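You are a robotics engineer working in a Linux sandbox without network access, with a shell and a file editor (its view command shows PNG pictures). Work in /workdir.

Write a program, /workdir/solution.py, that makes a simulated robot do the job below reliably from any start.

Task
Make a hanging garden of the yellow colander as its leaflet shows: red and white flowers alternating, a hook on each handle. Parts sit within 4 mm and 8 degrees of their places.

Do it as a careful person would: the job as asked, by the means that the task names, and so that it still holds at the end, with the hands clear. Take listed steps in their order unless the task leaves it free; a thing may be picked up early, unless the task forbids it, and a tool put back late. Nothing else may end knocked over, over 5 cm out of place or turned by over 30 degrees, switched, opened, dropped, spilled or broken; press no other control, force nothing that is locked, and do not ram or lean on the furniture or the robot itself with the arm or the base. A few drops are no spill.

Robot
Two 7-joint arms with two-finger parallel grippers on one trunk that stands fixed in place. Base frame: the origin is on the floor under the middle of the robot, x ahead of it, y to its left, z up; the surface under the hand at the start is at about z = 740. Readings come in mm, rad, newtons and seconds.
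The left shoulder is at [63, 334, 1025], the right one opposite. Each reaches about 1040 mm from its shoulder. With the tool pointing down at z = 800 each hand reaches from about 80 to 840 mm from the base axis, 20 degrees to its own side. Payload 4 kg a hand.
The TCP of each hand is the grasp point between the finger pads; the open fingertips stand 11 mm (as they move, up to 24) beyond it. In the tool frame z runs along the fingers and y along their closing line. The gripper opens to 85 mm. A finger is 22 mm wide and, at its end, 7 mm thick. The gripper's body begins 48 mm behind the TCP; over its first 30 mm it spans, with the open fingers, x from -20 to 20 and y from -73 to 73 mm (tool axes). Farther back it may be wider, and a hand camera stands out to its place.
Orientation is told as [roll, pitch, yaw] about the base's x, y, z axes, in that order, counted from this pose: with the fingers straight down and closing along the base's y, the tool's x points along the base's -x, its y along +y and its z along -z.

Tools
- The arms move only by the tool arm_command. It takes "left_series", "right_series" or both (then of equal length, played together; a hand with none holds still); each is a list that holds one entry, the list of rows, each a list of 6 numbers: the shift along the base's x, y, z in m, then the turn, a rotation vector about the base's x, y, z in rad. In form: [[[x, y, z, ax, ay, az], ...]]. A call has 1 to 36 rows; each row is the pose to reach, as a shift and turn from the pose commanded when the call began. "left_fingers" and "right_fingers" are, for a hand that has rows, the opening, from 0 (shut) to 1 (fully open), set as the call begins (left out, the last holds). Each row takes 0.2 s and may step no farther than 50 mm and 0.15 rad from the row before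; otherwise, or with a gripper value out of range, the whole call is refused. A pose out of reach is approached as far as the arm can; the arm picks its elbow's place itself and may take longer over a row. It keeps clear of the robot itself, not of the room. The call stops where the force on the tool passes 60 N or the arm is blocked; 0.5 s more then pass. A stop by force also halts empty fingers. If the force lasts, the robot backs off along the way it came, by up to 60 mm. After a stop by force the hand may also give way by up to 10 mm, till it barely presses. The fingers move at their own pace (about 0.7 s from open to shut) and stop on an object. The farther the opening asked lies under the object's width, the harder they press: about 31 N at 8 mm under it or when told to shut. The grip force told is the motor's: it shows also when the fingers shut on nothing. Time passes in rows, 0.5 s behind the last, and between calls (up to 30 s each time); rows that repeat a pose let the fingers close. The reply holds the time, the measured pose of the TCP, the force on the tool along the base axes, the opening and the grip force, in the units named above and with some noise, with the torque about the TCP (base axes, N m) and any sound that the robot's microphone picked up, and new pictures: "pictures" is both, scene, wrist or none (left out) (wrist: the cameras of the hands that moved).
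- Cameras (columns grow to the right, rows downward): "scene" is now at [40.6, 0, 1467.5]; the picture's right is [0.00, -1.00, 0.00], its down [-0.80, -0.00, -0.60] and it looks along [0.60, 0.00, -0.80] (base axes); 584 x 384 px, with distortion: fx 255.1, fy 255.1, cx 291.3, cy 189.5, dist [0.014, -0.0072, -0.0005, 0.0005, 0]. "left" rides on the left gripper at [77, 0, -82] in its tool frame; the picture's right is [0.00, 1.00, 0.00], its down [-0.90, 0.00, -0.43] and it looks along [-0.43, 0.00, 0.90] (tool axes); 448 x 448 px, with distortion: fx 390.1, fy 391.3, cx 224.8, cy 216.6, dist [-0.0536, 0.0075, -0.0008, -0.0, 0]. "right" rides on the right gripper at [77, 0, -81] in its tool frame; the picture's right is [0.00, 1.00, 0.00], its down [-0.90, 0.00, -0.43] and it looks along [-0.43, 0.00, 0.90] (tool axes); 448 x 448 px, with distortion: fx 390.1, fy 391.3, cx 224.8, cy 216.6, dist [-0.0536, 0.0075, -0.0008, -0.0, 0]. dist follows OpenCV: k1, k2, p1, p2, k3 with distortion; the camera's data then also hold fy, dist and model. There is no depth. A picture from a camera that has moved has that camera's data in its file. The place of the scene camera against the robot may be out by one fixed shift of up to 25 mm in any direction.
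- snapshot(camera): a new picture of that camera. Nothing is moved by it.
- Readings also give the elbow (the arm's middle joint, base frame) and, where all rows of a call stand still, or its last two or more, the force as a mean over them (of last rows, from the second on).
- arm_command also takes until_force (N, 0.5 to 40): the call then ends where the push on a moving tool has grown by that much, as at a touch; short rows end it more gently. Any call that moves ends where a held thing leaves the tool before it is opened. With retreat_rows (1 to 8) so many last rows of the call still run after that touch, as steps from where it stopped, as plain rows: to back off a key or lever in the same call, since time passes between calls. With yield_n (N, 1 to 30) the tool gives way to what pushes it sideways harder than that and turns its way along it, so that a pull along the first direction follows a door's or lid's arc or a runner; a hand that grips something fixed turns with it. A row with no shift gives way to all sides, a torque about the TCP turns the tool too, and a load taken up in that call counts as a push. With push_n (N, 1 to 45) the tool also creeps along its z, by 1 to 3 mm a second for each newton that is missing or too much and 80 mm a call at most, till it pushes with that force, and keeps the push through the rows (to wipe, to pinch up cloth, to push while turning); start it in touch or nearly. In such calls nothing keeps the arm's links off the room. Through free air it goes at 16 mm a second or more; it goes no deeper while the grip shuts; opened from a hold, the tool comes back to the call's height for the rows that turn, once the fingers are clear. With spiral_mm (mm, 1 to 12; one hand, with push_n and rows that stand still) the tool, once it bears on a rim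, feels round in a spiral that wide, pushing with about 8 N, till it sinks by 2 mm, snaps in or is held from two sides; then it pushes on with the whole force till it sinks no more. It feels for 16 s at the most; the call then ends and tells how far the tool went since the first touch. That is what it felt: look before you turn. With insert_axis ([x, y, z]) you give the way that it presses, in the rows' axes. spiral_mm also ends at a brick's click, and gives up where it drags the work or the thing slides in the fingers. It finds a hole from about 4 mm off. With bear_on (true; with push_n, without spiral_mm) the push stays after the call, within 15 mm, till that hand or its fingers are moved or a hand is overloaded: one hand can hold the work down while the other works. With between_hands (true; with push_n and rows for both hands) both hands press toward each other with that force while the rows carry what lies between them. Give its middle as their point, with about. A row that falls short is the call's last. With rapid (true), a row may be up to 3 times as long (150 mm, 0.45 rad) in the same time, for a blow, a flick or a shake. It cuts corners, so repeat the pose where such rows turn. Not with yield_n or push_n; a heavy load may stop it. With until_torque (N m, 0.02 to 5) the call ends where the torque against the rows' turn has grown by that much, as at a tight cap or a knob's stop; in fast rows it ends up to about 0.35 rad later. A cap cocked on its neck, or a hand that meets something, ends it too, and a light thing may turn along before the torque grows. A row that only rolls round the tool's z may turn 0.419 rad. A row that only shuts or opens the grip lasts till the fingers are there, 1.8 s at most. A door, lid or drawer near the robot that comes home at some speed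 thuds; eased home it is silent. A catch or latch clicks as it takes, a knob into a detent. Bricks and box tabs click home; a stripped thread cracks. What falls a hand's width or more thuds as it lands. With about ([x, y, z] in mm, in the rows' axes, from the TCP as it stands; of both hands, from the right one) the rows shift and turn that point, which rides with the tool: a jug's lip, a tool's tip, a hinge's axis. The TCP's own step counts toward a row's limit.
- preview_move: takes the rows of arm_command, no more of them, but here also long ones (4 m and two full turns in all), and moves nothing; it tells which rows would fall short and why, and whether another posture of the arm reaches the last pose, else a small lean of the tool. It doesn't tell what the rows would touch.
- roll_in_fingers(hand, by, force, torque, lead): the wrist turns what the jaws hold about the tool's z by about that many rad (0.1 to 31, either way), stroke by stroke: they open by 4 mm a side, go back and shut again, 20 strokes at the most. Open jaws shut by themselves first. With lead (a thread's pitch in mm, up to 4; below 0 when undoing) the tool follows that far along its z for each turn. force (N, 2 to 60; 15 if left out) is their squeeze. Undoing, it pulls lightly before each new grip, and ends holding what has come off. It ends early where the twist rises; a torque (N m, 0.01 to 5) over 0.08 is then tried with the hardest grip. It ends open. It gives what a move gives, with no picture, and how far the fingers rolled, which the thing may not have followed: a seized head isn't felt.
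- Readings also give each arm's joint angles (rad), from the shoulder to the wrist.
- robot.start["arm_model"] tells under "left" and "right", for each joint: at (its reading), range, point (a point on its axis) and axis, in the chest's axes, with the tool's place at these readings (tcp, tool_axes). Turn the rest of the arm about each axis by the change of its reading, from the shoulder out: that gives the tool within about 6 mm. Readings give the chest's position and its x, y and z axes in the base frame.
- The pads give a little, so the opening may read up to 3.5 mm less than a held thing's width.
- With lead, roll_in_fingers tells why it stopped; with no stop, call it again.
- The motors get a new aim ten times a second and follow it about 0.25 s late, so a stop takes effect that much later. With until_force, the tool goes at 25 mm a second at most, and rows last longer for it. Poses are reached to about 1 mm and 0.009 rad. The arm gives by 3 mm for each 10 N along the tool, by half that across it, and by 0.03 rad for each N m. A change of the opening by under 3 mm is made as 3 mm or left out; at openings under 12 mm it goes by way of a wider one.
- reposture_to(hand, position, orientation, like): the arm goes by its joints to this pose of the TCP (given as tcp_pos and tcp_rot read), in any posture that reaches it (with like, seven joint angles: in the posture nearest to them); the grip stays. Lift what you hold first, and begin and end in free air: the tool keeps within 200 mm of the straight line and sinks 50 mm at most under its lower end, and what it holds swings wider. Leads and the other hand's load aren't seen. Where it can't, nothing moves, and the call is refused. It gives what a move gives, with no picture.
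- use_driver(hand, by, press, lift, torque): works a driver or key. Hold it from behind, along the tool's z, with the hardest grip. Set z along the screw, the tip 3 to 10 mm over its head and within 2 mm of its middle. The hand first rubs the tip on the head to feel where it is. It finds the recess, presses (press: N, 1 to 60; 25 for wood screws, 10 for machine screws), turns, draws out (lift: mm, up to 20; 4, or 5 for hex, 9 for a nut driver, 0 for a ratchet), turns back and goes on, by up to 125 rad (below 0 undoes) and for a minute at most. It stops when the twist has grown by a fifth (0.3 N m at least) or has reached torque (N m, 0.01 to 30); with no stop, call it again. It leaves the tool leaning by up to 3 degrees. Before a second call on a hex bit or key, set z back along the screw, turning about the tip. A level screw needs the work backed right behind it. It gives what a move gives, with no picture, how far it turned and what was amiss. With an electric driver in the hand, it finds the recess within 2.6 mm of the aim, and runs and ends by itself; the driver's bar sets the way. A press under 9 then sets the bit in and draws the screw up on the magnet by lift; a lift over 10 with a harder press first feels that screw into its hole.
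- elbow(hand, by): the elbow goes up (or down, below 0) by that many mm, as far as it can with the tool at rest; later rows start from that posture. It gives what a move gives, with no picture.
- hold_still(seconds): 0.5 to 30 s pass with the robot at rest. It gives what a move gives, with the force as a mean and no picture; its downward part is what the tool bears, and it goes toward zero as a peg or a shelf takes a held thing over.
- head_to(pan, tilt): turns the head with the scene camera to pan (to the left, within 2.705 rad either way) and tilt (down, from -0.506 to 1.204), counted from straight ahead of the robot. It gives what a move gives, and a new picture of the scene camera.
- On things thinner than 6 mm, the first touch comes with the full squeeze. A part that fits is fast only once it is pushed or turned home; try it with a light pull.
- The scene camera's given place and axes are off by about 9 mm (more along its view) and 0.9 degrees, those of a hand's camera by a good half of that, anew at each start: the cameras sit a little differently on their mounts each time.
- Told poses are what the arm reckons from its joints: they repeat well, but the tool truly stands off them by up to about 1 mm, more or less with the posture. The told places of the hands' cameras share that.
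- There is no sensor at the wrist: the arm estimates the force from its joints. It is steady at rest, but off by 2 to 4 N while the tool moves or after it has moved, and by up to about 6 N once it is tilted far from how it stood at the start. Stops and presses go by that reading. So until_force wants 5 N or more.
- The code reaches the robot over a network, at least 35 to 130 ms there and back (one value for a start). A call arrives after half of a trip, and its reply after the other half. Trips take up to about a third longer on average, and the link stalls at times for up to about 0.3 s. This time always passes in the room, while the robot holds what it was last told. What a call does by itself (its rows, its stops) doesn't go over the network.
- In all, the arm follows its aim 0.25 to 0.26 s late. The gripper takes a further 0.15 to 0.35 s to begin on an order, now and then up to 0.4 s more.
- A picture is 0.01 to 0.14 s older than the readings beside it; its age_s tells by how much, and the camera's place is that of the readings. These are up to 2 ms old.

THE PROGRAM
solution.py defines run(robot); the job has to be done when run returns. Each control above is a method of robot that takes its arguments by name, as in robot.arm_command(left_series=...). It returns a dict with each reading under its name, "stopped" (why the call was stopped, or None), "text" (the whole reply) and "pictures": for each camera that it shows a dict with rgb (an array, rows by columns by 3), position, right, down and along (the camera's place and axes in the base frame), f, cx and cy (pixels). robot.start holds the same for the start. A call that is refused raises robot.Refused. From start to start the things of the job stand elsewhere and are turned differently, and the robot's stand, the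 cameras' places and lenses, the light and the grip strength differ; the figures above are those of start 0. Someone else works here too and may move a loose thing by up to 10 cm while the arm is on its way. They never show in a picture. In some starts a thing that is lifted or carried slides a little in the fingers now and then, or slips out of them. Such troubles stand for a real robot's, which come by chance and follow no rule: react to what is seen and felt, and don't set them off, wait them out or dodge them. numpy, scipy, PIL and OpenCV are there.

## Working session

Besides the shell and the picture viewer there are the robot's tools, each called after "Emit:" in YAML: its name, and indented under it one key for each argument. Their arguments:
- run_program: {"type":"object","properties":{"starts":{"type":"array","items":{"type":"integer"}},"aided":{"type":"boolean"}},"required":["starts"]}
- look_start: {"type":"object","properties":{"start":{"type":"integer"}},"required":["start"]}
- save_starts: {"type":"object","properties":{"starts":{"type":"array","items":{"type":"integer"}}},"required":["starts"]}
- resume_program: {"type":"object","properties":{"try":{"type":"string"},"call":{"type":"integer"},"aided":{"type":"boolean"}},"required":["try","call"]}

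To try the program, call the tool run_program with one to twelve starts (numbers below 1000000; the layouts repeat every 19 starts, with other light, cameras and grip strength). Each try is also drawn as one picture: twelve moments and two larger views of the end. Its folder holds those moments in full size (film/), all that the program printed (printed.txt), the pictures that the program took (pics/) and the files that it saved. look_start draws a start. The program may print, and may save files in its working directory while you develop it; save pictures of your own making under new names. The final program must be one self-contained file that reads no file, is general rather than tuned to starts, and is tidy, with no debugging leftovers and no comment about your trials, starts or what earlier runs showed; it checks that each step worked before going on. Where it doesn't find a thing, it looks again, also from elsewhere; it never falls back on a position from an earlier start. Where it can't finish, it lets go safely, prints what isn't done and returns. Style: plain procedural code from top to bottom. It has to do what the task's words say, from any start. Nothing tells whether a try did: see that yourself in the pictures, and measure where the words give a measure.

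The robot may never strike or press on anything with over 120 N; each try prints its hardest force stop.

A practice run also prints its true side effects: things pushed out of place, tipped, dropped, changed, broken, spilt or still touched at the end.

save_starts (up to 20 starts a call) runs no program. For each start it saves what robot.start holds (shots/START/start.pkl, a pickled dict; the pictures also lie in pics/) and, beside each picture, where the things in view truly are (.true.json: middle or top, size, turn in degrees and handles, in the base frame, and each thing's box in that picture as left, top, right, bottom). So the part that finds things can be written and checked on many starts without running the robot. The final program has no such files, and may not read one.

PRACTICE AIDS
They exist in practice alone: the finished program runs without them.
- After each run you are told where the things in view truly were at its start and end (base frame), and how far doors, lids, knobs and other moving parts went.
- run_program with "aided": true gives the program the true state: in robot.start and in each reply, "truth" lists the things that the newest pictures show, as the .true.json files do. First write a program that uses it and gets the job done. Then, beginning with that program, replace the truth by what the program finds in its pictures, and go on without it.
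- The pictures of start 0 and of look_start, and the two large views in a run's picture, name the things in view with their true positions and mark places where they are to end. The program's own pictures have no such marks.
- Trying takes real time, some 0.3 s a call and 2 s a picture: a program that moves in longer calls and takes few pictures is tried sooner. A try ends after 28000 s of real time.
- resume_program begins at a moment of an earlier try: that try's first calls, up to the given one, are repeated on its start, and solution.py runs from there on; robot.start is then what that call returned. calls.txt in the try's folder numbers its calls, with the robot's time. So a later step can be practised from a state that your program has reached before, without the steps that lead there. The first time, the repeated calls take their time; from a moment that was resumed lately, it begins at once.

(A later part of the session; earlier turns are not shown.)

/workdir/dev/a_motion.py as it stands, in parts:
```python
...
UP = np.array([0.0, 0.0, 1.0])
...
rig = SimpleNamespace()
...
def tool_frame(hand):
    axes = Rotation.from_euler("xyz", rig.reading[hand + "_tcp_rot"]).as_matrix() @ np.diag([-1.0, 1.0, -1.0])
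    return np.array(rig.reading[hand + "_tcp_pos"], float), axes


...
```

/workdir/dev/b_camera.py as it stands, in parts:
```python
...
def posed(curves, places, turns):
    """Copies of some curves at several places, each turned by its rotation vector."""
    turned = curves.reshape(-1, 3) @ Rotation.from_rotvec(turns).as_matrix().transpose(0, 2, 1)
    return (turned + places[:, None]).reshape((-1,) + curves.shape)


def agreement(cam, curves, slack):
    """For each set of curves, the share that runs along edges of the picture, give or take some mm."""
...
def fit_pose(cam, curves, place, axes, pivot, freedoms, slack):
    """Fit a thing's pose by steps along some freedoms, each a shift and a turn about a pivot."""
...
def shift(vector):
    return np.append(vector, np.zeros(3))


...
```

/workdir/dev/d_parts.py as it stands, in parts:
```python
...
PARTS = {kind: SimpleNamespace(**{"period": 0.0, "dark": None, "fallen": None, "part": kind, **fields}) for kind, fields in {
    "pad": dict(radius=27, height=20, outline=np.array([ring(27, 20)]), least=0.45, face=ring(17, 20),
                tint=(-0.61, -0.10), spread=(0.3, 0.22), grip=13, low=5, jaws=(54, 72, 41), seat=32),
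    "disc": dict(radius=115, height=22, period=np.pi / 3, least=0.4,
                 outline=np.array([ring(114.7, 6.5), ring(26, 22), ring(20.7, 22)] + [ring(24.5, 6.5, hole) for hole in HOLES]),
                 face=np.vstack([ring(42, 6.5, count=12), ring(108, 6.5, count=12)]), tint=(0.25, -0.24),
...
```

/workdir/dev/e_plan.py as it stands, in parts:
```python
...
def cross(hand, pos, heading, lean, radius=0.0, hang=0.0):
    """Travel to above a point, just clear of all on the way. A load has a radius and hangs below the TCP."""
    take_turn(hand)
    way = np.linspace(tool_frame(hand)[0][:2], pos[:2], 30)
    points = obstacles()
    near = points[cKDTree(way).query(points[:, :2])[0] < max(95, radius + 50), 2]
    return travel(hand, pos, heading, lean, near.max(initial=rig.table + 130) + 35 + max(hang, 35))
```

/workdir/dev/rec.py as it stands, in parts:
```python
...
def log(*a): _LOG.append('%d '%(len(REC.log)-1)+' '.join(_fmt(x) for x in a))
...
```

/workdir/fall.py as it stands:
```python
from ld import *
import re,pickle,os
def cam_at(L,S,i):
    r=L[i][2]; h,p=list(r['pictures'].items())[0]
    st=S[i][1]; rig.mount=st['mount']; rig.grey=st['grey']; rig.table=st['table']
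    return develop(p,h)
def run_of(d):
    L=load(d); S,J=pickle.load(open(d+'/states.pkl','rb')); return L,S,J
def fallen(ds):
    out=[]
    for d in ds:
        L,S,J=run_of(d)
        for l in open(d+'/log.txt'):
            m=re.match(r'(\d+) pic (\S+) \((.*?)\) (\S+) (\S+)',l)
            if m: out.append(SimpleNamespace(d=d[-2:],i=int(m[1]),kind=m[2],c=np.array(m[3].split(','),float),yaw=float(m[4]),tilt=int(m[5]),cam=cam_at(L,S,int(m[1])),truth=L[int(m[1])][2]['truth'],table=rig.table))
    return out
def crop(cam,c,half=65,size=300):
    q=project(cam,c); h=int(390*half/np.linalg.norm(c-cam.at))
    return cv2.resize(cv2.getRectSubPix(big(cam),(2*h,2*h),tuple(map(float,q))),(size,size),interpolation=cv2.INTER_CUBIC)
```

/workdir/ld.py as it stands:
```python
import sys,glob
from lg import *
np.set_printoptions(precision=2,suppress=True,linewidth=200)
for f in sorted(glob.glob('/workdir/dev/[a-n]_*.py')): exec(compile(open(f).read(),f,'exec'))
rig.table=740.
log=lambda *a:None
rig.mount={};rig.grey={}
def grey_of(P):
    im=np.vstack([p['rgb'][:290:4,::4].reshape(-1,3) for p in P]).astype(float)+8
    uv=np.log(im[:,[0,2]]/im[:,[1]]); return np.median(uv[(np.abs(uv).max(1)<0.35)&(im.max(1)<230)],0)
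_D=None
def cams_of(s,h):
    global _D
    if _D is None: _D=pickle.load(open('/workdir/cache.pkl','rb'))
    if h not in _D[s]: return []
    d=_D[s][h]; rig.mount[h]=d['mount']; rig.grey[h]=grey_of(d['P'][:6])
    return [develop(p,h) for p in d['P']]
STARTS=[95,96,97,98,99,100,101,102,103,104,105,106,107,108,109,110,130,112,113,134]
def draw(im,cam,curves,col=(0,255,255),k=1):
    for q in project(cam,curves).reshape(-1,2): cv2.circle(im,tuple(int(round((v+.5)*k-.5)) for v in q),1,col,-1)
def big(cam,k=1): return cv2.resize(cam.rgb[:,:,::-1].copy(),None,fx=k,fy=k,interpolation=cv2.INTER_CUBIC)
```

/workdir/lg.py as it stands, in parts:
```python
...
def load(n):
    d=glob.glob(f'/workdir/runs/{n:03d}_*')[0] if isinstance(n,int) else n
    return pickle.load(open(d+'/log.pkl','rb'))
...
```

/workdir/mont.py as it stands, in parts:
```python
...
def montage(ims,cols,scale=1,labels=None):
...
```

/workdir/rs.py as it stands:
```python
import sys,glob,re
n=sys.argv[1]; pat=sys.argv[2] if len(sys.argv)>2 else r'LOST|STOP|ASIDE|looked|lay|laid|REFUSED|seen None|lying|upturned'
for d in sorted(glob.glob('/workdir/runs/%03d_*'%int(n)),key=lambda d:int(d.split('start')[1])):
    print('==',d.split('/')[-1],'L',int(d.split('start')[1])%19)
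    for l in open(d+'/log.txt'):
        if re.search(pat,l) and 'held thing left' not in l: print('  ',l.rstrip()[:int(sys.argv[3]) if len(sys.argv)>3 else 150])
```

Emit:
run_program:
  starts: [0,13,1,8,15,16,17,18]
  aided: true

```text
start 0: the program ran to its end; ended at 963 s after 615 calls; force stops 0; side effects: none; picture: runs/020_start0/film.png
truly, at the start (base frame, mm): yellow colander middle [560.0, 19.0, 805.0], turned -88.0 degrees; blue cup stopper middle [830.0, 306.0, 756.0], turned 171.0 degrees; cork pot disc middle [450.0, 331.0, 751.0], turned 163.0 degrees; clay watering cup middle [900.0, 300.0, 780.0], turned 84.0 degrees; round drain pad middle [749.0, 377.0, 750.0], turned -85.0 degrees; white flower plug middle [687.0, -425.0, 788.0], turned -122.0 degrees; red flower plug middle [356.0, -322.0, 788.0], turned -10.0 degrees; little clay pot middle [471.0, -536.0, 767.0], turned -153.0 degrees; white flower plug middle [493.0, -325.0, 788.0], turned -171.0 degrees; little clay pot middle [586.0, -457.0, 767.0], turned 167.0 degrees; red flower plug middle [524.0, -229.0, 788.0], turned -61.0 degrees; little clay pot middle [601.0, -273.0, 767.0], turned -90.0 degrees; large steel hook middle [748.0, -278.0, 770.0], turned -72.0 degrees; little clay pot middle [628.0, -188.0, 767.0], turned 120.0 degrees; red flower plug middle [747.0, -12.0, 788.0], turned 85.0 degrees; little clay pot middle [574.0, -369.0, 767.0], turned 85.0 degrees
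truly, at the end (base frame, mm): yellow colander middle [560.0, 19.0, 805.0], turned -88.0 degrees; blue cup stopper middle [558.0, 19.0, 911.0], turned 142.0 degrees; cork pot disc middle [558.0, 19.0, 875.0], turned 153.0 degrees; clay watering cup middle [559.0, 20.0, 864.0], turned 54.0 degrees; white flower plug middle [602.0, -45.0, 882.0], turned 29.0 degrees; red flower plug middle [516.0, 85.0, 882.0], turned -115.0 degrees; little clay pot middle [594.0, 89.0, 857.0], turned -62.0 degrees; white flower plug middle [594.0, 89.0, 882.0], turned -150.0 degrees; little clay pot middle [515.0, 84.0, 857.0], turned -23.0 degrees; red flower plug middle [637.0, 23.0, 882.0], turned -132.0 degrees; little clay pot middle [524.0, -49.0, 857.0], turned -23.0 degrees; little clay pot middle [482.0, 16.0, 857.0], turned 89.0 degrees; red flower plug middle [524.0, -50.0, 882.0], turned 54.0 degrees; little clay pot middle [601.0, -46.0, 857.0], turned -165.0 degrees; little clay pot middle [636.0, 23.0, 857.0], turned 62.0 degrees; white flower plug middle [482.0, 16.0, 882.0], turned -172.0 degrees

start 13: the program ran to its end; ended at 920 s after 608 calls; force stops 0; side effects: none; picture: runs/020_start13/film.png
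truly, at the start (base frame, mm): yellow colander middle [588.0, -21.0, 805.0], turned -77.0 degrees; blue cup stopper middle [842.0, 270.0, 756.0], turned -118.0 degrees; cork pot disc middle [557.0, 298.0, 751.0], turned 89.0 degrees; clay watering cup middle [743.0, 300.0, 780.0], turned -100.0 degrees; round drain pad middle [784.0, 441.0, 750.0], turned -36.0 degrees; white flower plug middle [783.0, -515.0, 788.0], turned -173.0 degrees; red flower plug middle [847.0, -341.0, 788.0], turned 18.0 degrees; little clay pot middle [522.0, -541.0, 767.0], turned 171.0 degrees; white flower plug middle [416.0, -454.0, 788.0], turned 146.0 degrees; little clay pot middle [560.0, -292.0, 767.0], turned -91.0 degrees; red flower plug middle [521.0, -411.0, 788.0], turned -25.0 degrees; little clay pot middle [395.0, -338.0, 767.0], turned -99.0 degrees; large steel hook middle [762.0, -318.0, 770.0], turned -90.0 degrees; little clay pot middle [703.0, -234.0, 767.0], turned 174.0 degrees; red flower plug middle [630.0, -372.0, 788.0], turned -88.0 degrees; little clay pot middle [601.0, -527.0, 767.0], turned -90.0 degrees
truly, at the end (base frame, mm): yellow colander middle [588.0, -21.0, 805.0], turned -76.0 degrees; blue cup stopper middle [587.0, -19.0, 911.0], turned -129.0 degrees; cork pot disc middle [587.0, -20.0, 875.0], turned 43.0 degrees; clay watering cup middle [586.0, -20.0, 864.0], turned -130.0 degrees; white flower plug middle [640.0, -76.0, 882.0], turned -45.0 degrees; red flower plug middle [534.0, 37.0, 882.0], turned -15.0 degrees; little clay pot middle [639.0, -77.0, 857.0], turned 116.0 degrees; white flower plug middle [610.0, 55.0, 882.0], turned -14.0 degrees; little clay pot middle [609.0, 54.0, 857.0], turned -6.0 degrees; red flower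 plug middle [663.0, -2.0, 882.0], turned 45.0 degrees; little clay pot middle [566.0, -94.0, 857.0], turned -39.0 degrees; large steel hook middle [762.0, -318.0, 770.0], turned -90.0 degrees; little clay pot middle [533.0, 36.0, 857.0], turned -56.0 degrees; red flower plug middle [566.0, -93.0, 882.0], turned -28.0 degrees; little clay pot middle [663.0, -1.0, 857.0], turned -51.0 degrees; little clay pot middle [513.0, -38.0, 857.0], turned 2.0 degrees

start 1: the program ran to its end; ended at 931 s after 588 calls; force stops 0; side effects: none; picture: runs/020_start1/film.png
truly, at the start (base frame, mm): yellow colander middle [546.0, 30.0, 805.0], turned -81.0 degrees; blue cup stopper middle [748.0, 36.0, 756.0], turned -25.0 degrees; cork pot disc middle [528.0, 359.0, 751.0], turned 104.0 degrees; clay watering cup middle [800.0, 347.0, 780.0], turned 60.0 degrees; round drain pad middle [890.0, 322.0, 750.0], turned -141.0 degrees; white flower plug middle [855.0, -310.0, 788.0], turned -58.0 degrees; red flower plug middle [431.0, -418.0, 788.0], turned -167.0 degrees; little clay pot middle [524.0, -198.0, 767.0], turned -85.0 degrees; white flower plug middle [450.0, -294.0, 788.0], turned -71.0 degrees; little clay pot middle [665.0, -516.0, 767.0], turned -43.0 degrees; red flower plug middle [576.0, -558.0, 788.0], turned -39.0 degrees; little clay pot middle [532.0, -311.0, 767.0], turned -78.0 degrees; large steel hook middle [756.0, -294.0, 770.0], turned -92.0 degrees; little clay pot middle [716.0, -184.0, 767.0], turned 51.0 degrees; red flower plug middle [628.0, -204.0, 788.0], turned 127.0 degrees; little clay pot middle [644.0, -293.0, 767.0], turned -97.0 degrees
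truly, at the end (base frame, mm): yellow colander middle [546.0, 30.0, 805.0], turned -81.0 degrees; blue cup stopper middle [548.0, 30.0, 911.0], turned -49.0 degrees; cork pot disc middle [547.0, 29.0, 875.0], turned 99.0 degrees; clay watering cup middle [547.0, 29.0, 864.0], turned 30.0 degrees; white flower plug middle [597.0, -31.0, 882.0], turned 62.0 degrees; red flower plug middle [498.0, 87.0, 882.0], turned 173.0 degrees; little clay pot middle [574.0, 101.0, 857.0], turned -15.0 degrees; white flower plug middle [470.0, 15.0, 882.0], turned -71.0 degrees; little clay pot middle [597.0, -31.0, 857.0], turned -121.0 degrees; red flower plug middle [521.0, -44.0, 882.0], turned 33.0 degrees; little clay pot middle [520.0, -45.0, 857.0], turned 1.0 degrees; little clay pot middle [623.0, 42.0, 857.0], turned 50.0 degrees; red flower plug middle [624.0, 43.0, 882.0], turned 166.0 degrees; little clay pot middle [471.0, 16.0, 857.0], turned -127.0 degrees; little clay pot middle [498.0, 88.0, 857.0], turned 10.0 degrees; white flower plug middle [573.0, 102.0, 882.0], turned -160.0 degrees

start 8: the program ran to its end; ended at 853 s after 571 calls; force stops 0; side effects: none; picture: runs/020_start8/film.png
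truly, at the start (base frame, mm): yellow colander middle [565.0, 90.0, 805.0], turned -92.0 degrees; blue cup stopper middle [752.0, 276.0, 756.0], turned 129.0 degrees; cork pot disc middle [523.0, 412.0, 751.0], turned -21.0 degrees; clay watering cup middle [735.0, 355.0, 780.0], turned 94.0 degrees; round drain pad middle [758.0, 522.0, 750.0], turned -2.0 degrees; white flower plug middle [415.0, -329.0, 788.0], turned -79.0 degrees; red flower plug middle [812.0, -382.0, 788.0], turned 75.0 degrees; little clay pot middle [332.0, -206.0, 767.0], turned -111.0 degrees; white flower plug middle [684.0, -451.0, 788.0], turned -173.0 degrees; little clay pot middle [539.0, -229.0, 767.0], turned -173.0 degrees; red flower plug middle [639.0, -340.0, 788.0], turned -58.0 degrees; little clay pot middle [445.0, -140.0, 767.0], turned -162.0 degrees; large steel hook middle [733.0, -220.0, 770.0], turned -103.0 degrees; little clay pot middle [702.0, -108.0, 767.0], turned 78.0 degrees; red flower plug middle [893.0, -284.0, 788.0], turned -49.0 degrees; little clay pot middle [519.0, -312.0, 767.0], turned 169.0 degrees
truly, at the end (base frame, mm): yellow colander middle [565.0, 90.0, 805.0], turned -92.0 degrees; blue cup stopper middle [565.0, 90.0, 911.0], turned 100.0 degrees; cork pot disc middle [565.0, 90.0, 875.0], turned -32.0 degrees; clay watering cup middle [565.0, 90.0, 864.0], turned 64.0 degrees; white flower plug middle [488.0, 92.0, 882.0], turned -79.0 degrees; red flower plug middle [643.0, 87.0, 882.0], turned 135.0 degrees; little clay pot middle [523.0, 24.0, 857.0], turned 9.0 degrees; white flower plug middle [606.0, 156.0, 882.0], turned -145.0 degrees; little clay pot middle [601.0, 21.0, 857.0], turned -93.0 degrees; red flower plug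 middle [530.0, 157.0, 882.0], turned -87.0 degrees; little clay pot middle [529.0, 157.0, 857.0], turned -62.0 degrees; little clay pot middle [606.0, 155.0, 857.0], turned 158.0 degrees; red flower plug middle [524.0, 24.0, 882.0], turned 13.0 degrees; little clay pot middle [488.0, 92.0, 857.0], turned 179.0 degrees; little clay pot middle [642.0, 87.0, 857.0], turned -148.0 degrees; white flower plug middle [601.0, 22.0, 882.0], turned 23.0 degrees

start 15: the program ran to its end; ended at 822 s after 530 calls; force stops 0; side effects: none; picture: runs/020_start15/film.png
truly, at the start (base frame, mm): yellow colander middle [528.0, -10.0, 805.0], turned -178.0 degrees; blue cup stopper middle [647.0, 284.0, 756.0], turned -152.0 degrees; cork pot disc middle [432.0, 315.0, 751.0], turned 65.0 degrees; clay watering cup middle [740.0, 301.0, 780.0], turned -18.0 degrees; round drain pad middle [771.0, 441.0, 750.0], turned 166.0 degrees; white flower plug middle [849.0, -383.0, 788.0], turned -64.0 degrees; red flower plug middle [391.0, -256.0, 788.0], turned -177.0 degrees; little clay pot middle [546.0, -338.0, 767.0], turned -111.0 degrees; white flower plug middle [306.0, -242.0, 788.0], turned -157.0 degrees; little clay pot middle [552.0, -192.0, 767.0], turned -67.0 degrees; red flower plug middle [601.0, -520.0, 788.0], turned -28.0 degrees; little clay pot middle [631.0, -384.0, 767.0], turned -1.0 degrees; large steel hook middle [783.0, -319.0, 770.0], turned -93.0 degrees; little clay pot middle [542.0, -422.0, 767.0], turned 86.0 degrees; red flower plug middle [650.0, -248.0, 788.0], turned -145.0 degrees; little clay pot middle [313.0, -440.0, 767.0], turned -116.0 degrees
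truly, at the end (base frame, mm): yellow colander middle [528.0, -10.0, 805.0], turned -178.0 degrees; blue cup stopper middle [527.0, -10.0, 911.0], turned 167.0 degrees; cork pot disc middle [528.0, -11.0, 875.0], turned 2.0 degrees; clay watering cup middle [527.0, -11.0, 864.0], turned -58.0 degrees; white flower plug middle [525.0, 65.0, 882.0], turned 75.0 degrees; red flower plug middle [531.0, -90.0, 882.0], turned -66.0 degrees; little clay pot middle [531.0, -89.0, 857.0], turned -22.0 degrees; white flower plug middle [463.0, -52.0, 882.0], turned -57.0 degrees; little clay pot middle [596.0, -49.0, 857.0], turned -167.0 degrees; red flower plug middle [594.0, 29.0, 882.0], turned 20.0 degrees; little clay pot middle [525.0, 66.0, 857.0], turned 118.0 degrees; large steel hook middle [783.0, -319.0, 770.0], turned -93.0 degrees; little clay pot middle [460.0, 24.0, 857.0], turned 116.0 degrees; red flower plug middle [460.0, 23.0, 882.0], turned -166.0 degrees; little clay pot middle [463.0, -51.0, 857.0], turned 29.0 degrees; little clay pot middle [594.0, 30.0, 857.0], turned 3.0 degrees

start 16: the program ran to its end; ended at 833 s after 533 calls; force stops 0; side effects: none; picture: runs/020_start16/film.png
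truly, at the start (base frame, mm): yellow colander middle [506.0, 252.0, 805.0], turned -8.0 degrees; blue cup stopper middle [720.0, 427.0, 756.0], turned -107.0 degrees; cork pot disc middle [546.0, 545.0, 751.0], turned 89.0 degrees; clay watering cup middle [717.0, 258.0, 780.0], turned 64.0 degrees; round drain pad middle [714.0, 350.0, 750.0], turned 95.0 degrees; white flower plug middle [639.0, -340.0, 788.0], turned 14.0 degrees; red flower plug middle [582.0, -97.0, 788.0], turned 0.0 degrees; little clay pot middle [511.0, -178.0, 767.0], turned -139.0 degrees; white flower plug middle [744.0, -388.0, 788.0], turned -175.0 degrees; little clay pot middle [550.0, 6.0, 767.0], turned -78.0 degrees; red flower plug middle [736.0, -193.0, 788.0], turned 103.0 degrees; little clay pot middle [709.0, -51.0, 767.0], turned -110.0 degrees; large steel hook middle [831.0, -120.0, 770.0], turned -66.0 degrees; little clay pot middle [619.0, -171.0, 767.0], turned 168.0 degrees; red flower plug middle [439.0, -62.0, 788.0], turned -140.0 degrees; little clay pot middle [700.0, 33.0, 767.0], turned 80.0 degrees
truly, at the end (base frame, mm): yellow colander middle [506.0, 252.0, 805.0], turned -8.0 degrees; blue cup stopper middle [509.0, 253.0, 911.0], turned -128.0 degrees; cork pot disc middle [507.0, 252.0, 875.0], turned 52.0 degrees; clay watering cup middle [507.0, 253.0, 864.0], turned 64.0 degrees; white flower plug middle [446.0, 301.0, 882.0], turned 25.0 degrees; red flower plug middle [435.0, 224.0, 882.0], turned 22.0 degrees; little clay pot middle [496.0, 177.0, 857.0], turned -108.0 degrees; white flower plug middle [496.0, 177.0, 882.0], turned -94.0 degrees; little clay pot middle [578.0, 282.0, 857.0], turned -48.0 degrees; red flower plug middle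 [517.0, 330.0, 882.0], turned 133.0 degrees; little clay pot middle [435.0, 223.0, 857.0], turned -49.0 degrees; little clay pot middle [446.0, 300.0, 857.0], turned -173.0 degrees; red flower plug middle [567.0, 206.0, 882.0], turned -91.0 degrees; little clay pot middle [568.0, 205.0, 857.0], turned 50.0 degrees; little clay pot middle [517.0, 329.0, 857.0], turned 63.0 degrees; white flower plug middle [578.0, 282.0, 882.0], turned 79.0 degrees

start 17: the program ran to its end; ended at 907 s after 567 calls; force stops 0; side effects: none; picture: runs/020_start17/film.png
truly, at the start (base frame, mm): yellow colander middle [439.0, -29.0, 805.0], turned 178.0 degrees; blue cup stopper middle [697.0, 15.0, 756.0], turned -13.0 degrees; cork pot disc middle [514.0, 320.0, 751.0], turned 124.0 degrees; clay watering cup middle [815.0, 321.0, 780.0], turned 21.0 degrees; round drain pad middle [824.0, 414.0, 750.0], turned 39.0 degrees; red flower plug middle [403.0, -467.0, 788.0], turned -116.0 degrees; little clay pot middle [551.0, -230.0, 767.0], turned -66.0 degrees; white flower plug middle [479.0, -538.0, 788.0], turned 170.0 degrees; little clay pot middle [561.0, -421.0, 767.0], turned -22.0 degrees; red flower plug middle [646.0, -445.0, 788.0], turned -155.0 degrees; little clay pot middle [451.0, -223.0, 767.0], turned -2.0 degrees; large steel hook middle [763.0, -307.0, 770.0], turned -101.0 degrees; little clay pot middle [888.0, -334.0, 767.0], turned -33.0 degrees; red flower plug middle [432.0, -363.0, 788.0], turned -68.0 degrees; little clay pot middle [644.0, -84.0, 767.0], turned -71.0 degrees; little clay pot middle [633.0, -191.0, 767.0], turned 177.0 degrees
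truly, at the end (base frame, mm): yellow colander middle [439.0, -29.0, 805.0], turned 178.0 degrees; blue cup stopper middle [441.0, -28.0, 911.0], turned -4.0 degrees; cork pot disc middle [439.0, -28.0, 875.0], turned 58.0 degrees; clay watering cup middle [440.0, -29.0, 864.0], turned -18.0 degrees; white flower plug middle [509.0, 7.0, 882.0], turned 86.0 degrees; red flower plug middle [505.0, -70.0, 882.0], turned 32.0 degrees; little clay pot middle [443.0, 50.0, 857.0], turned 36.0 degrees; white flower plug middle [375.0, 13.0, 882.0], turned 178.0 degrees; little clay pot middle [508.0, 8.0, 857.0], turned 19.0 degrees; red flower plug middle [443.0, 50.0, 882.0], turned -14.0 degrees; little clay pot middle [375.0, 13.0, 857.0], turned -61.0 degrees; little clay pot middle [436.0, -106.0, 857.0], turned 16.0 degrees; red flower plug middle [372.0, -64.0, 882.0], turned -40.0 degrees; little clay pot middle [372.0, -64.0, 857.0], turned -132.0 degrees; little clay pot middle [505.0, -71.0, 857.0], turned 117.0 degrees; white flower plug middle [436.0, -105.0, 882.0], turned 37.0 degrees

start 18: the program ran to its end; ended at 862 s after 546 calls; force stops 0; side effects: none; picture: runs/020_start18/film.png
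truly, at the start (base frame, mm): yellow colander middle [625.0, -26.0, 805.0], turned -174.0 degrees; blue cup stopper middle [733.0, 375.0, 756.0], turned 166.0 degrees; cork pot disc middle [487.0, 265.0, 751.0], turned 77.0 degrees; clay watering cup middle [749.0, 156.0, 780.0], turned -90.0 degrees; round drain pad middle [821.0, 301.0, 750.0], turned 97.0 degrees; white flower plug middle [702.0, -532.0, 788.0], turned -118.0 degrees; red flower plug middle [856.0, -491.0, 788.0], turned 120.0 degrees; little clay pot middle [435.0, -353.0, 767.0], turned -30.0 degrees; white flower plug middle [359.0, -445.0, 788.0], turned 12.0 degrees; little clay pot middle [630.0, -306.0, 767.0], turned -84.0 degrees; red flower plug middle [591.0, -542.0, 788.0], turned 141.0 degrees; little clay pot middle [639.0, -445.0, 767.0], turned -173.0 degrees; large steel hook middle [744.0, -274.0, 770.0], turned -85.0 degrees; little clay pot middle [658.0, -212.0, 767.0], turned -96.0 degrees; red flower plug middle [859.0, -392.0, 788.0], turned 117.0 degrees; little clay pot middle [408.0, -236.0, 767.0], turned 44.0 degrees
truly, at the end (base frame, mm): yellow colander middle [625.0, -26.0, 805.0], turned -174.0 degrees; blue cup stopper middle [627.0, -26.0, 911.0], turned 136.0 degrees; cork pot disc middle [625.0, -25.0, 875.0], turned 66.0 degrees; clay watering cup middle [626.0, -25.0, 864.0], turned -101.0 degrees; white flower plug middle [617.0, 52.0, 882.0], turned -135.0 degrees; red flower plug middle [555.0, 4.0, 882.0], turned 124.0 degrees; little clay pot middle [687.0, 21.0, 857.0], turned 0.0 degrees; white flower plug middle [564.0, -73.0, 882.0], turned 122.0 degrees; little clay pot middle [616.0, 52.0, 857.0], turned 28.0 degrees; red flower plug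 middle [687.0, 20.0, 882.0], turned 152.0 degrees; little clay pot middle [554.0, 5.0, 857.0], turned -143.0 degrees; large steel hook middle [744.0, -274.0, 770.0], turned -85.0 degrees; little clay pot middle [564.0, -72.0, 857.0], turned -86.0 degrees; red flower plug middle [635.0, -102.0, 882.0], turned -151.0 degrees; little clay pot middle [634.0, -103.0, 857.0], turned -96.0 degrees; little clay pot middle [696.0, -56.0, 857.0], turned 143.0 degrees
```

```bash
cd /workdir; python rs.py 20 'LOST|STOP|ASIDE|lay|laid|REFUSED|seen None|lying|upturned' 170; python - <<'E'
import glob,re,numpy as np
for d in sorted(glob.glob('runs/020_*')):
    kind=None; first=None; out=[]
    for l in open(d+'/log.txt'):
        w=l.split()
        if w[1] in('pad','disc','cup','pot','red','white','stopper'): kind=w[1]; first=None
        v=[np.array(x.split(),float) for x in re.findall(r'\[([-\d. ]+)\]',l)]
        if w[1]=='load':
            if first is None: first=v
            elif np.linalg.norm(v[0]-first[0])>1.8 or (len(v)>1 and len(first)>1 and 20>np.linalg.norm(v[1]-first[1])>3): out.append('%s %s fit%s %s'%(w[0],kind,(v[0]-first[0]).round(1),l[l.index('T'):].strip()))
        if w[1]=='seated' and float(w[-6 if 'none' not in l else -3] if 0 else l[:l.index('T')].split()[-1])>0.8: out.append(kind+' '+l.strip())
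        if w[1]=='colour' and (int(w[2])<0.75*int(w[3]) or (len(v) and 30>np.linalg.norm(v[0])>3.5)): out.append(kind+' '+l.strip())
    print(d); [print('   ',o) for o in out]
E
```

```text
== 020_start0 L 0
   327   LOST pot 46.50
   332   looked (right, 600.70, -273.68, 0.10, 0.44) ((lying pot, [610.6 -221.3], 0.66))
   332 lying pot 2 [610.6 -221.3] right [80.0 0.0] -0.25 1.07 -18.41 -23.93 525.80
   332 ASIDE ((kind, red), (at, [523.4 -228.7 739.1]), (yaw, 1.37), (score, 0.75)) 23.58 ((merit, 50.37), (take_merit, 25.39), (hand, right), (heading, 0.52), (lean, 0.30), 
   346   lay down [450.0 -200.0 819.7] 0.35 0.30
   358 lying pot 2 [610.6 -221.3] right [80.0 0.0] 0.15 1.47 23.58 17.46 564.90
   371   lay down [600.0 -230.0 784.4] 1.57 1.47
   377   laid [0.3 0.4 0.3] stopped in row 5 (right hand): the force on the tool changed by as much as was asked; the commanded pose now lies on the row's line, as far along
== 020_start1 L 1
   82 ASIDE ((kind, cup), (at, [801.0 345.1 739.6]), (yaw, 0.00), (score, 0.75)) 25.98 ((merit, 51.52), (take_merit, 25.96), (hand, left), (heading, 0.00), (lean, 0.30), (pu
   96   lay down [360.0 190.0 826.8] 5.06 0.30
   103   laid [0.5 0.2 -0.3] stopped in row 5 (left hand): the force on the tool changed by as much as was asked; the commanded pose now lies on the row's line, as far along
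   291   lay down [360.0 160.0 803.3] 1.05 0.30
   297   laid [0.0 0.6 4.2] stopped in row 5 (right hand): the force on the tool changed by as much as was asked; the commanded pose now lies on the row's line, as far along
== 020_start8 L 8
   189   lay down [600.0 344.6 800.2] 0.00 0.30
   195   laid [0.1 -0.1 3.5] stopped in row 5 (left hand): the force on the tool changed by as much as was asked; the commanded pose now lies on the row's line, as far along
   352 REFUSED right ([516.8 13.0 1000.8], 1.05, 0.85)
== 020_start13 L 13
   323 REFUSED right ([502.0 -39.3 1001.6], 0.17, 0.72)
   382   LOST white 44.50
   386   looked (right, 416.83, -454.25, -0.34, 0.44) ((white, [920.3 -483.4], 0.68), (white, [784.0 -515.1], 0.75), (lying white, [590.9 -309.7], 0.46))
   386 lying white 5 [590.9 -309.7] right [343.0 0.0] 0.05 1.43 24.10 18.22 589.50
   401   lay down [540.0 -260.0 802.3] 0.70 1.43
   407   laid [-0.1 0.1 -0.2] None
   544   LOST white 44.10
== 020_start15 L 15
   318 REFUSED right ([452.9 -58.5 1002.9], 0.52, 0.72)
== 020_start16 L 16
   308 REFUSED right ([497.5 -13.6 1001.1], 1.13, 0.85)
   309 REFUSED right ([493.2 161.8 1000.9], 1.40, 0.85)
   403 REFUSED right ([440.3 298.8 1044.0], 0.17, 0.45)
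== 020_start17 L 17
   523   lay down [420.0 -260.0 774.2] 0.35 0.30
   529   laid [-0.2 0.1 6.3] stopped in row 4 (right hand): the force on the tool changed by as much as was asked; the commanded pose now lies on the row's line, as far alon
== 020_start18 L 18
runs/020_start0
    100 pad fit[-2.3 -0.9  4.5] T[-0.2 0.1 -3.2] yaw -111 tilt 1
    102 pad fit[-2.2 -0.5  4.1] T[-0.5 -0.0 -2.7] yaw -112 tilt 1
    215 pot fit[-1.4 -0.3  3. ] T[-0.2 0.1 0.3] yaw 62 tilt 0
    217 pot fit[-1.5 -0.4  3.1] T[0.1 0.3 0.3] yaw 62 tilt 0
    243 pot fit[-4.4  1.3  2.2] T[1.2 0.4 1.1] yaw -23 tilt 1
    247 pot fit[-4.1  0.9  2.3] T[0.2 -0.4 0.9] yaw -23 tilt 0
    pot 255   seated [-2.8 1.3 1.7] 0.00 0.56 1.03 T[-3.0 0.5 0.9] yaw -23 tilt 0
    pot 258   seated [-2.5 0.4 1.2] 0.00 0.58 0.86 T[-2.7 -0.4 0.9] yaw -23 tilt 0
    278 pot fit[ 0.9  1.6 -0.4] T[0.4 0.1 0.8] yaw -165 tilt 1
    327 pot fit[ 2.6  2.4 -2.3] T[76.7 3.2 -108.1] yaw -165 tilt 0
    red 453   colour 2615 4117 T[0.3 -0.4 0.3] yaw -131 tilt 1
    red 483   colour 2815 4282 T[-0.3 -0.1 -1.7] yaw -117 tilt 1
    red 485   colour 2839 4282 T[-0.9 0.1 -1.7] yaw -117 tilt 1
runs/020_start1
    262 pot fit[-1.7 -0.7 -0.2] T[0.4 0.1 0.1] yaw -121 tilt 1
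    294 pot fit[-1.4 -0.2  3.7] T[-0.1 -0.5 -4.2] yaw 60 tilt 0
    321 pot fit[-3.5  0.5  2.8] T[0.7 1.0 -0.2] yaw 10 tilt 1
    375 pot fit[ 1.5 -0.9 -1.1] T[0.5 0.5 0.1] yaw -127 tilt 0
    stopper 585   seated [2.2 -1.6 3.8] 0.00 0.59 0.90 T[1.0 1.3 0.4] yaw -49 tilt 0
runs/020_start13
    183 pot fit[-1.7  1.5  0.4] T[1.1 -0.3 0.1] yaw -50 tilt 0
    212 pot fit[-1.7  0.7  0.5] T[-0.3 -0.8 0.2] yaw -5 tilt 1
    214 pot fit[-0.7  1.1 -1.9] T[0.0 -0.3 0.7] yaw -5 tilt 0
    244 pot fit[-2.2 -0.9 -0.2] T[-0.4 1.0 -0.1] yaw 116 tilt 1
    269 pot fit[-5.6  0.7  2. ] T[-1.1 0.3 0.5] yaw -56 tilt 0
    pot 277   seated [-3.4 1.4 2.3] 0.00 0.53 1.21 T[-3.6 0.7 0.8] yaw -56 tilt 0
    328 pot fit[ 1.6 -0.3 -2.6] T[20.0 73.3 -50.7] yaw -56 tilt 0
    white 382   colour 0 5409 T[69.0 -86.3 -242.7] yaw -126 tilt 79
    white 430   colour 4282 5059 T[0.6 0.0 -7.2] yaw -15 tilt 0
    white 433   colour 4845 5059 T[-0.4 -0.0 -6.9] yaw -15 tilt 1
    white 544   colour 226 2520 T[-97.5 198.9 -135.8] yaw -45 tilt 0
    596 stopper fit[ 2.6  0.3 -3.6] T[0.2 0.6 1.1] yaw -128 tilt 0
runs/020_start15
    183 pot fit[-2.5  2.1  5. ] T[0.9 0.1 0.4] yaw 3 tilt 0
    185 pot fit[ 1.4  1.4 -2. ] T[0.5 0.4 -0.7] yaw 4 tilt 0
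    211 pot fit[-3.6 -0.6  1.4] T[0.3 -1.6 0.7] yaw 118 tilt 0
    213 pot fit[-2.6  0.1  0.3] T[-0.1 -1.5 0.2] yaw 118 tilt 1
    241 pot fit[ 2.  -0.8 -2. ] T[0.4 -0.5 0.4] yaw -167 tilt 0
    292 pot fit[-2.5  0.   0.5] T[-0.4 -0.7 -0.3] yaw -22 tilt 0
    296 pot fit[-2.1 -0.3  0.6] T[-0.1 -0.2 -0.3] yaw -22 tilt 0
    320 pot fit[ 2.4  1.5 -3.2] T[0.1 -0.7 -0.7] yaw 28 tilt 1
    322 pot fit[ 0.5  2.5 -0.7] T[0.2 -0.7 -1.1] yaw 29 tilt 1
    517 stopper fit[ 1.5  0.  -1.9] T[0.1 -0.6 -0.3] yaw 168 tilt 1
    520 stopper fit[1.8 0.2 5.7] T[0.1 -0.9 0.2] yaw 168 tilt 1
runs/020_start16
    100 pad fit[-3.1 -1.2  0.4] T[0.4 0.3 1.3] yaw 135 tilt 0
    231 pot fit[-1.4 -1.3  0.8] T[0.7 0.3 1.3] yaw -172 tilt 0
    311 pot fit[-3.9  1.3  3.6] T[1.2 -0.1 1.1] yaw -109 tilt 0
    stopper 527   seated [3.4 -0.8 6.6] 0.00 0.70 1.31 T[2.8 0.3 0.9] yaw -128 tilt 0
runs/020_start17
    219 pot fit[-6.9  0.1  5.3] T[-0.4 -1.0 0.8] yaw 34 tilt 0
    pot 225   seated [-1.0 2.5 1.9] 0.00 0.55 0.90 T[-1.1 1.9 1.1] yaw 36 tilt 0
    270 pot fit[ 0.9  0.5 -2.8] T[-0.1 -0.2 1.2] yaw -62 tilt 0
    298 pot fit[ 2.2  0.2 -0.9] T[-0.3 1.1 0.2] yaw 16 tilt 1
    518 stopper fit[ 4.1  0.2 -5.4] T[-0.0 -0.1 1.0] yaw -4 tilt 0
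    stopper 563   seated [1.5 1.8 7.2] 0.00 0.66 1.45 T[0.5 0.7 1.1] yaw -4 tilt 0
runs/020_start18
    197 pot fit[-1.5  1.1  0. ] T[-0.1 -0.9 0.6] yaw 0 tilt 0
    246 pot fit[-3.4 -0.5  2.3] T[0.1 -0.1 0.1] yaw 27 tilt 1
    248 pot fit[-3.5 -0.8  2.2] T[0.2 -0.9 0.4] yaw 28 tilt 0
    273 pot fit[ 2.8 -0.1 -3.7] T[-0.1 -0.3 1.3] yaw -96 tilt 0
    326 pot fit[-3.3  0.7  8.3] T[0.9 -0.0 0.5] yaw -86 tilt 0
    red 474   colour 1116 2228 T[1.4 -1.1 1.0] yaw 121 tilt 1
    red 476   colour 1080 2228 T[1.6 0.3 0.1] yaw 121 tilt 1
    533 stopper fit[ 1.1  0.1 -1.7] T[0.6 0.0 1.6] yaw 137 tilt 0
    stopper 542   seated [2.8 -1.8 8.4] -0.00 0.54 1.69 T[0.9 -0.5 1.0] yaw 136 tilt 0
runs/020_start8
    100 pad fit[ 2.5 -1.4 -2.1] T[1.1 -0.1 0.5] yaw -53 tilt 0
    103 pad fit[ 3.2 -0.9  0.4] T[1.0 -0.1 1.3] yaw -52 tilt 1
    pad 109   seated [-2.9 0.1 -1.8] -0.00 0.76 0.98 T[-2.6 0.2 0.4] yaw -53 tilt 0
    180 pot fit[ 1.5 -0.3 -3.5] T[0.1 -0.1 0.5] yaw 157 tilt 0
    184 pot fit[ 1.6  0.2 -3.5] T[-0.3 -0.3 0.2] yaw 157 tilt 0
    301 pot fit[-1.9  0.7  0.6] T[0.8 -1.3 0.4] yaw -93 tilt 0
```

```bash
cd /workdir; cat > ts.py <<'E'
from fall import *
rows=[]
for d in sorted(glob.glob('runs/020_*'))[int(sys.argv[1])::2]:
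    L,S,J=run_of(d); first=None
    for l in open(d+'/log.txt'):
        w=l.split()
        if w[1]=='grip': first=None
        if w[1]!='load': continue
        i=int(w[0]); cam=cam_at(L,S,i); rig.reading=L[i][2]; load=S[i][0]['load']; sh=PARTS[load.kind]
        pos,tool=tool_frame(load.hand); foot=pos+tool@load.foot; ax=tool@load.axes
        ahead=np.cross(tool[:,1],UP)*-1; ahead/=np.linalg.norm(ahead)
        T=re.search(r'T\[(.*?)\]',l); T=np.array(T[1].split(),float) if T else np.full(3,99.)
        if first is None:
            p,_,sc=fit_pose(cam,sh.outline,foot,ax,foot,[shift(1.0*ahead),shift(.6*tool[:,1]),shift(1.0*UP)],1.0)
            first=(p-foot)@tool; T0=T; s0=sc; continue
        base=foot+tool@first
        null=agreement(cam,posed(sh.outline,base[None],Rotation.from_matrix(ax).as_rotvec()[None]),0.45)[0]
        p,_,sc=fit_pose(cam,sh.outline,base,ax,base,[shift(2*ahead),shift(3*UP)],1.8)
        rows.append((load.kind,d[-2:],i,round(float(s0),2),round(float(null),2),round(float(sc),2),round(float((p-base)@ahead),1),round(float((p-base)[2]),1),round(float((T-T0)[2]),1)))
for r in rows:
    if abs(r[-1])>1.8 or r[5]>1.12*r[4]: print(r,round(r[5]/r[4],2))
print(len(rows))
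E
(python ts.py 0 > /tmp/a.txt &  python ts.py 1 > /tmp/b.txt; wait); cat /tmp/a.txt /tmp/b.txt | sort
```

```text
Traceback (most recent call last):
Traceback (most recent call last):
  File "/workdir/ts.py", line 10, in <module>
    pos,tool=tool_frame(load.hand); foot=pos+tool@load.foot; ax=tool@load.axes
             ~~~~~~~~~~^^^^^^^^^^^
  File "/workdir/dev/a_motion.py", line 67, in tool_frame
    axes = Rotation.from_euler("xyz", rig.reading[hand + "_tcp_rot"]).as_matrix() @ np.diag([-1.0, 1.0, -1.0])
                                      ~~~~~~~~~~~^^^^^^^^^^^^^^^^^^^
KeyError: 'left_tcp_rot'
  File "/workdir/ts.py", line 10, in <module>
    pos,tool=tool_frame(load.hand); foot=pos+tool@load.foot; ax=tool@load.axes
             ~~~~~~~~~~^^^^^^^^^^^
  File "/workdir/dev/a_motion.py", line 67, in tool_frame
    axes = Rotation.from_euler("xyz", rig.reading[hand + "_tcp_rot"]).as_matrix() @ np.diag([-1.0, 1.0, -1.0])
                                      ~~~~~~~~~~~^^^^^^^^^^^^^^^^^^^
KeyError: 'left_tcp_rot'
```

```bash
cd /workdir; cat >> fall.py <<'E'
def reading_at(L,i):
    while 'left_tcp_rot' not in L[i][2]: i-=1
    rig.reading=L[i][2]
E
sed -i 's/rig.reading=L\[i\]\[2\]; load/reading_at(L,i); load/' ts.py
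(python ts.py 0 > /tmp/a.txt &  python ts.py 1 > /tmp/b.txt; wait); cat /tmp/a.txt /tmp/b.txt | sort
```

```text
('cup', '15', 154, 0.78, 0.51, 0.66, 0.6, -0.3, 0.4) 1.29
('cup', '15', 156, 0.78, 0.48, 0.66, 0.6, -0.6, -0.3) 1.38
('cup', '17', 158, 0.71, 0.54, 0.62, 0.3, -0.4, -0.2) 1.15
('cup', 't0', 156, 0.81, 0.69, 0.81, 0.2, -0.5, -1.1) 1.17
('disc', '15', 130, 0.48, 0.33, 0.34, 0.2, -0.1, -1.9) 1.03
('disc', 't8', 128, 0.42, 0.28, 0.35, 0.5, -0.3, -1.4) 1.25
('disc', 't8', 130, 0.42, 0.28, 0.34, 0.5, -0.3, -0.8) 1.21
('pad', '13', 101, 0.34, 0.2, 0.27, -2.7, -4.1, -0.2) 1.35
('pad', '13', 103, 0.34, 0.2, 0.26, 1.3, 2.9, -0.1) 1.3
('pad', '15', 100, 0.32, 0.18, 0.37, -3.3, -7.9, -0.1) 2.06
('pad', '16', 100, 0.33, 0.23, 0.27, -3.7, -6.5, 0.4) 1.17
('pad', '17', 101, 0.37, 0.2, 0.27, -3.2, -4.4, 0.2) 1.35
('pad', '17', 104, 0.37, 0.22, 0.29, -8.6, -12.1, 0.4) 1.32
('pad', '18', 100, 0.37, 0.13, 0.34, -2.9, -4.1, -0.3) 2.62
('pad', '18', 104, 0.37, 0.22, 0.38, -3.2, -4.0, 0.8) 1.73
('pad', 't0', 100, 0.31, 0.07, 0.28, -4.4, -12.4, -4.1) 4.0
('pad', 't0', 102, 0.31, 0.09, 0.24, -6.5, -11.4, -3.6) 2.67
('pad', 't8', 100, 0.36, 0.18, 0.29, -6.1, -12.3, 0.1) 1.61
('pot', '13', 212, 0.5, 0.3, 0.39, -1.9, -1.7, -0.6) 1.3
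('pot', '13', 214, 0.5, 0.32, 0.38, -1.9, -1.8, -0.1) 1.19
('pot', '13', 244, 0.49, 0.15, 0.47, -2.1, 0.2, -0.9) 3.13
('pot', '13', 267, 0.49, 0.3, 0.38, -1.6, 0.2, -0.9) 1.27
('pot', '13', 269, 0.49, 0.27, 0.33, -0.8, 0.0, -0.3) 1.22
('pot', '13', 297, 0.43, 0.36, 0.43, -0.8, -0.3, 0.0) 1.19
('pot', '13', 325, 0.46, 0.4, 0.41, 0.2, 1.0, -199.3) 1.02
('pot', '13', 328, 0.46, 0.44, 0.47, 0.0, 1.2, -141.5) 1.07
('pot', '15', 183, 0.5, 0.35, 0.42, -0.6, 0.2, 0.2) 1.2
('pot', '15', 211, 0.5, 0.32, 0.43, -2.7, -1.7, 0.5) 1.34
('pot', '15', 213, 0.5, 0.31, 0.47, -2.4, -1.1, 0.0) 1.52
('pot', '15', 237, 0.55, 0.41, 0.5, 1.4, 0.1, 0.4) 1.22
('pot', '15', 267, 0.52, 0.36, 0.51, -0.7, 0.2, -0.1) 1.42
('pot', '15', 269, 0.52, 0.35, 0.47, -0.6, 0.3, 0.1) 1.34
('pot', '15', 292, 0.5, 0.27, 0.49, -2.2, -1.2, -0.5) 1.81
('pot', '15', 296, 0.5, 0.32, 0.43, -1.8, -1.0, -0.5) 1.34
('pot', '15', 322, 0.51, 0.34, 0.4, -0.8, -8.0, -1.3) 1.18
('pot', '16', 207, 0.52, 0.43, 0.49, -0.3, 0.7, 0.0) 1.14
('pot', '16', 231, 0.49, 0.4, 0.48, 0.3, -0.8, 0.4) 1.2
('pot', '17', 296, 0.48, 0.34, 0.43, 0.9, 1.3, 0.0) 1.26
('pot', '17', 298, 0.48, 0.31, 0.53, 1.3, 2.4, -0.9) 1.71
('pot', '18', 221, 0.53, 0.46, 0.48, 0.1, -0.5, -108.9) 1.04
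('pot', '18', 246, 0.54, 0.36, 0.44, -2.3, -2.2, -0.9) 1.22
('pot', '18', 248, 0.54, 0.34, 0.51, -2.1, -0.9, -0.6) 1.5
('pot', '18', 273, 0.49, 0.3, 0.45, 1.1, 0.6, 0.3) 1.5
('pot', '18', 275, 0.49, 0.33, 0.49, 1.2, 3.7, 0.1) 1.48
('pot', 't0', 188, 0.52, 0.4, 0.47, 0.7, 0.5, 0.4) 1.17
('pot', 't0', 191, 0.52, 0.43, 0.49, 0.7, 0.6, 0.6) 1.14
('pot', 't0', 215, 0.42, 0.36, 0.41, -1.1, -0.5, -0.6) 1.14
('pot', 't0', 243, 0.54, 0.25, 0.33, -1.5, 5.0, 0.2) 1.32
('pot', 't0', 276, 0.54, 0.33, 0.39, 0.8, 1.7, -0.7) 1.18
('pot', 't0', 278, 0.54, 0.29, 0.38, 0.6, 2.6, -0.1) 1.31
('pot', 't0', 327, 0.5, 0.04, 0.12, 3.6, 13.0, -109.0) 3.0
('pot', 't0', 399, 0.48, 0.39, 0.45, 0.5, -0.2, -0.2) 1.15
('pot', 't1', 231, 0.46, 0.32, 0.44, -4.0, -7.7, 0.0) 1.38
('pot', 't1', 258, 0.49, 0.35, 0.45, -0.9, -0.6, -0.9) 1.29
('pot', 't1', 262, 0.49, 0.21, 0.45, -1.2, 0.2, -0.3) 2.14
('pot', 't1', 294, 0.48, 0.4, 0.47, -0.5, -4.2, -4.6) 1.17
('pot', 't8', 180, 0.5, 0.38, 0.45, 0.5, 3.8, 0.1) 1.18
('pot', 't8', 245, 0.51, 0.46, 0.49, 0.4, 0.8, -109.3) 1.07
('pot', 't8', 247, 0.51, 0.48, 0.51, 0.3, 0.2, -51.0) 1.06
('pot', 't8', 274, 0.42, 0.21, 0.41, -1.7, -0.6, -0.4) 1.95
('pot', 't8', 277, 0.42, 0.21, 0.4, -1.8, -1.0, -0.5) 1.9
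('pot', 't8', 301, 0.47, 0.35, 0.45, -2.3, -2.4, 0.0) 1.29
('pot', 't8', 303, 0.47, 0.37, 0.45, -1.7, -1.9, -0.3) 1.22
('pot', 't8', 354, 0.51, 0.33, 0.38, -0.8, 1.3, -1.2) 1.15
('pot', 't8', 358, 0.51, 0.36, 0.41, -0.3, 2.0, -1.5) 1.14
('stopper', '16', 517, 0.51, 0.31, 0.39, 0.5, -0.4, -0.4) 1.26
('stopper', 't8', 559, 0.45, 0.39, 0.44, 0.8, 2.2, 0.1) 1.13
81
90
```

```bash
cd /workdir; python - <<'E'
from fall import *
ims=[]
for d,i in (('13',244),('15',292),('8',274),('1',262)):
    L,S,J=run_of('runs/020_start'+d); ll=open('runs/020_start%s/log.txt'%d).read().split('\n')
    k=[n for n,l in enumerate(ll) if l.startswith('%d   load'%i)][0]
    g=max(n for n in range(k) if 'grip' in ll[n]); j=int(ll[g+1].split()[0])
    print('\n'.join(l[:110] for l in ll[g-1:k+5] if 'garden' not in l))
    a,b=cam_at(L,S,j),cam_at(L,S,i)
    A,B=big(a,2)[400:896,220:680],big(b,2)[400:896,220:680]
    E=np.dstack([np.linalg.norm(a.edges,axis=2),np.linalg.norm(b.edges,axis=2),np.linalg.norm(b.edges,axis=2)])
    E=cv2.resize((np.clip(E*400,0,255)).astype(np.uint8),None,fx=2,fy=2)[400:896,220:680]
    ims+= [A,B,E]
cv2.imwrite('/tmp/m.png',montage(ims,6,0.6))
E
```

```text
231   close [-0.3 -0.6 0.0] 0.49 T[-0.4 -0.3 0.8] yaw 171 tilt 0
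235   grip 55.50 35.70 [-0.1 0.3 0.0]
236   load [1.1 -0.0 -1.3] 0.49 T[-0.3 -0.0 0.8] yaw 171 tilt 0
241   load [0.1 -0.9 -0.7] 0.46 T[0.2 -0.6 0.7] yaw 121 tilt 1
244   load [-1.1 -0.9 -1.5] 0.50 T[-0.4 1.0 -0.1] yaw 116 tilt 1
246   down [0.0 0.1 -0.5] None (2.10, -0.10, 2.40)
250   seated [0.7 -0.3 0.9] 0.00 0.56 0.26 T[-0.5 -1.2 0.8] yaw 116 tilt 0
283   close [0.0 0.4 0.0] 0.50 T[-1.0 0.8 0.2] yaw -111 tilt 0
287   grip 54.80 28.80 [0.4 -0.4 -0.1]
288   load [2.0 0.8 -2.4] 0.50 T[-0.9 0.1 0.2] yaw -112 tilt 0
292   load [-0.5 0.8 -1.9] 0.49 T[-0.4 -0.7 -0.3] yaw -22 tilt 0
296   load [-0.1 0.5 -1.8] 0.47 T[-0.1 -0.2 -0.3] yaw -22 tilt 0
298   down [-0.7 0.3 -1.3] None (0.40, -0.30, 0.30)
264   close [-0.2 -0.3 0.0] 0.43 T[-0.2 -0.7 0.4] yaw -162 tilt 0
268   grip 55.70 28.40 [0.1 -0.4 -0.4]
269   load [0.7 0.1 -1.2] 0.42 T[0.5 -0.2 0.4] yaw -162 tilt 0
274   load [-0.6 0.6 -1.4] 0.45 T[0.4 -0.5 0.0] yaw -62 tilt 0
277   load [-0.9 0.4 -0.9] 0.41 T[0.3 -0.6 -0.1] yaw -61 tilt 0
279   down [-0.1 -0.6 -0.1] None (-0.10, 0.30, 3.20)
248   close [-0.0 0.1 0.0] 0.47 T[-0.3 -0.5 0.4] yaw -43 tilt 0
252   grip 56.20 24.90 [-0.5 -0.8 0.4]
253   load [1.5 0.1 -1.2] 0.49 T[-0.4 -0.1 0.4] yaw -43 tilt 0
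258   load [0.7 -0.4 -1.3] 0.45 T[0.5 0.5 -0.5] yaw -122 tilt 0
262   load [-0.2 -0.6 -1.4] 0.48 T[0.4 0.1 0.1] yaw -121 tilt 1
264   down [-0.1 -0.4 -0.1] None (-0.10, -0.30, 2.50)
268   seated [0.2 0.1 1.0] 0.00 0.58 0.20 T[0.5 0.4 0.4] yaw -121 tilt 0
```

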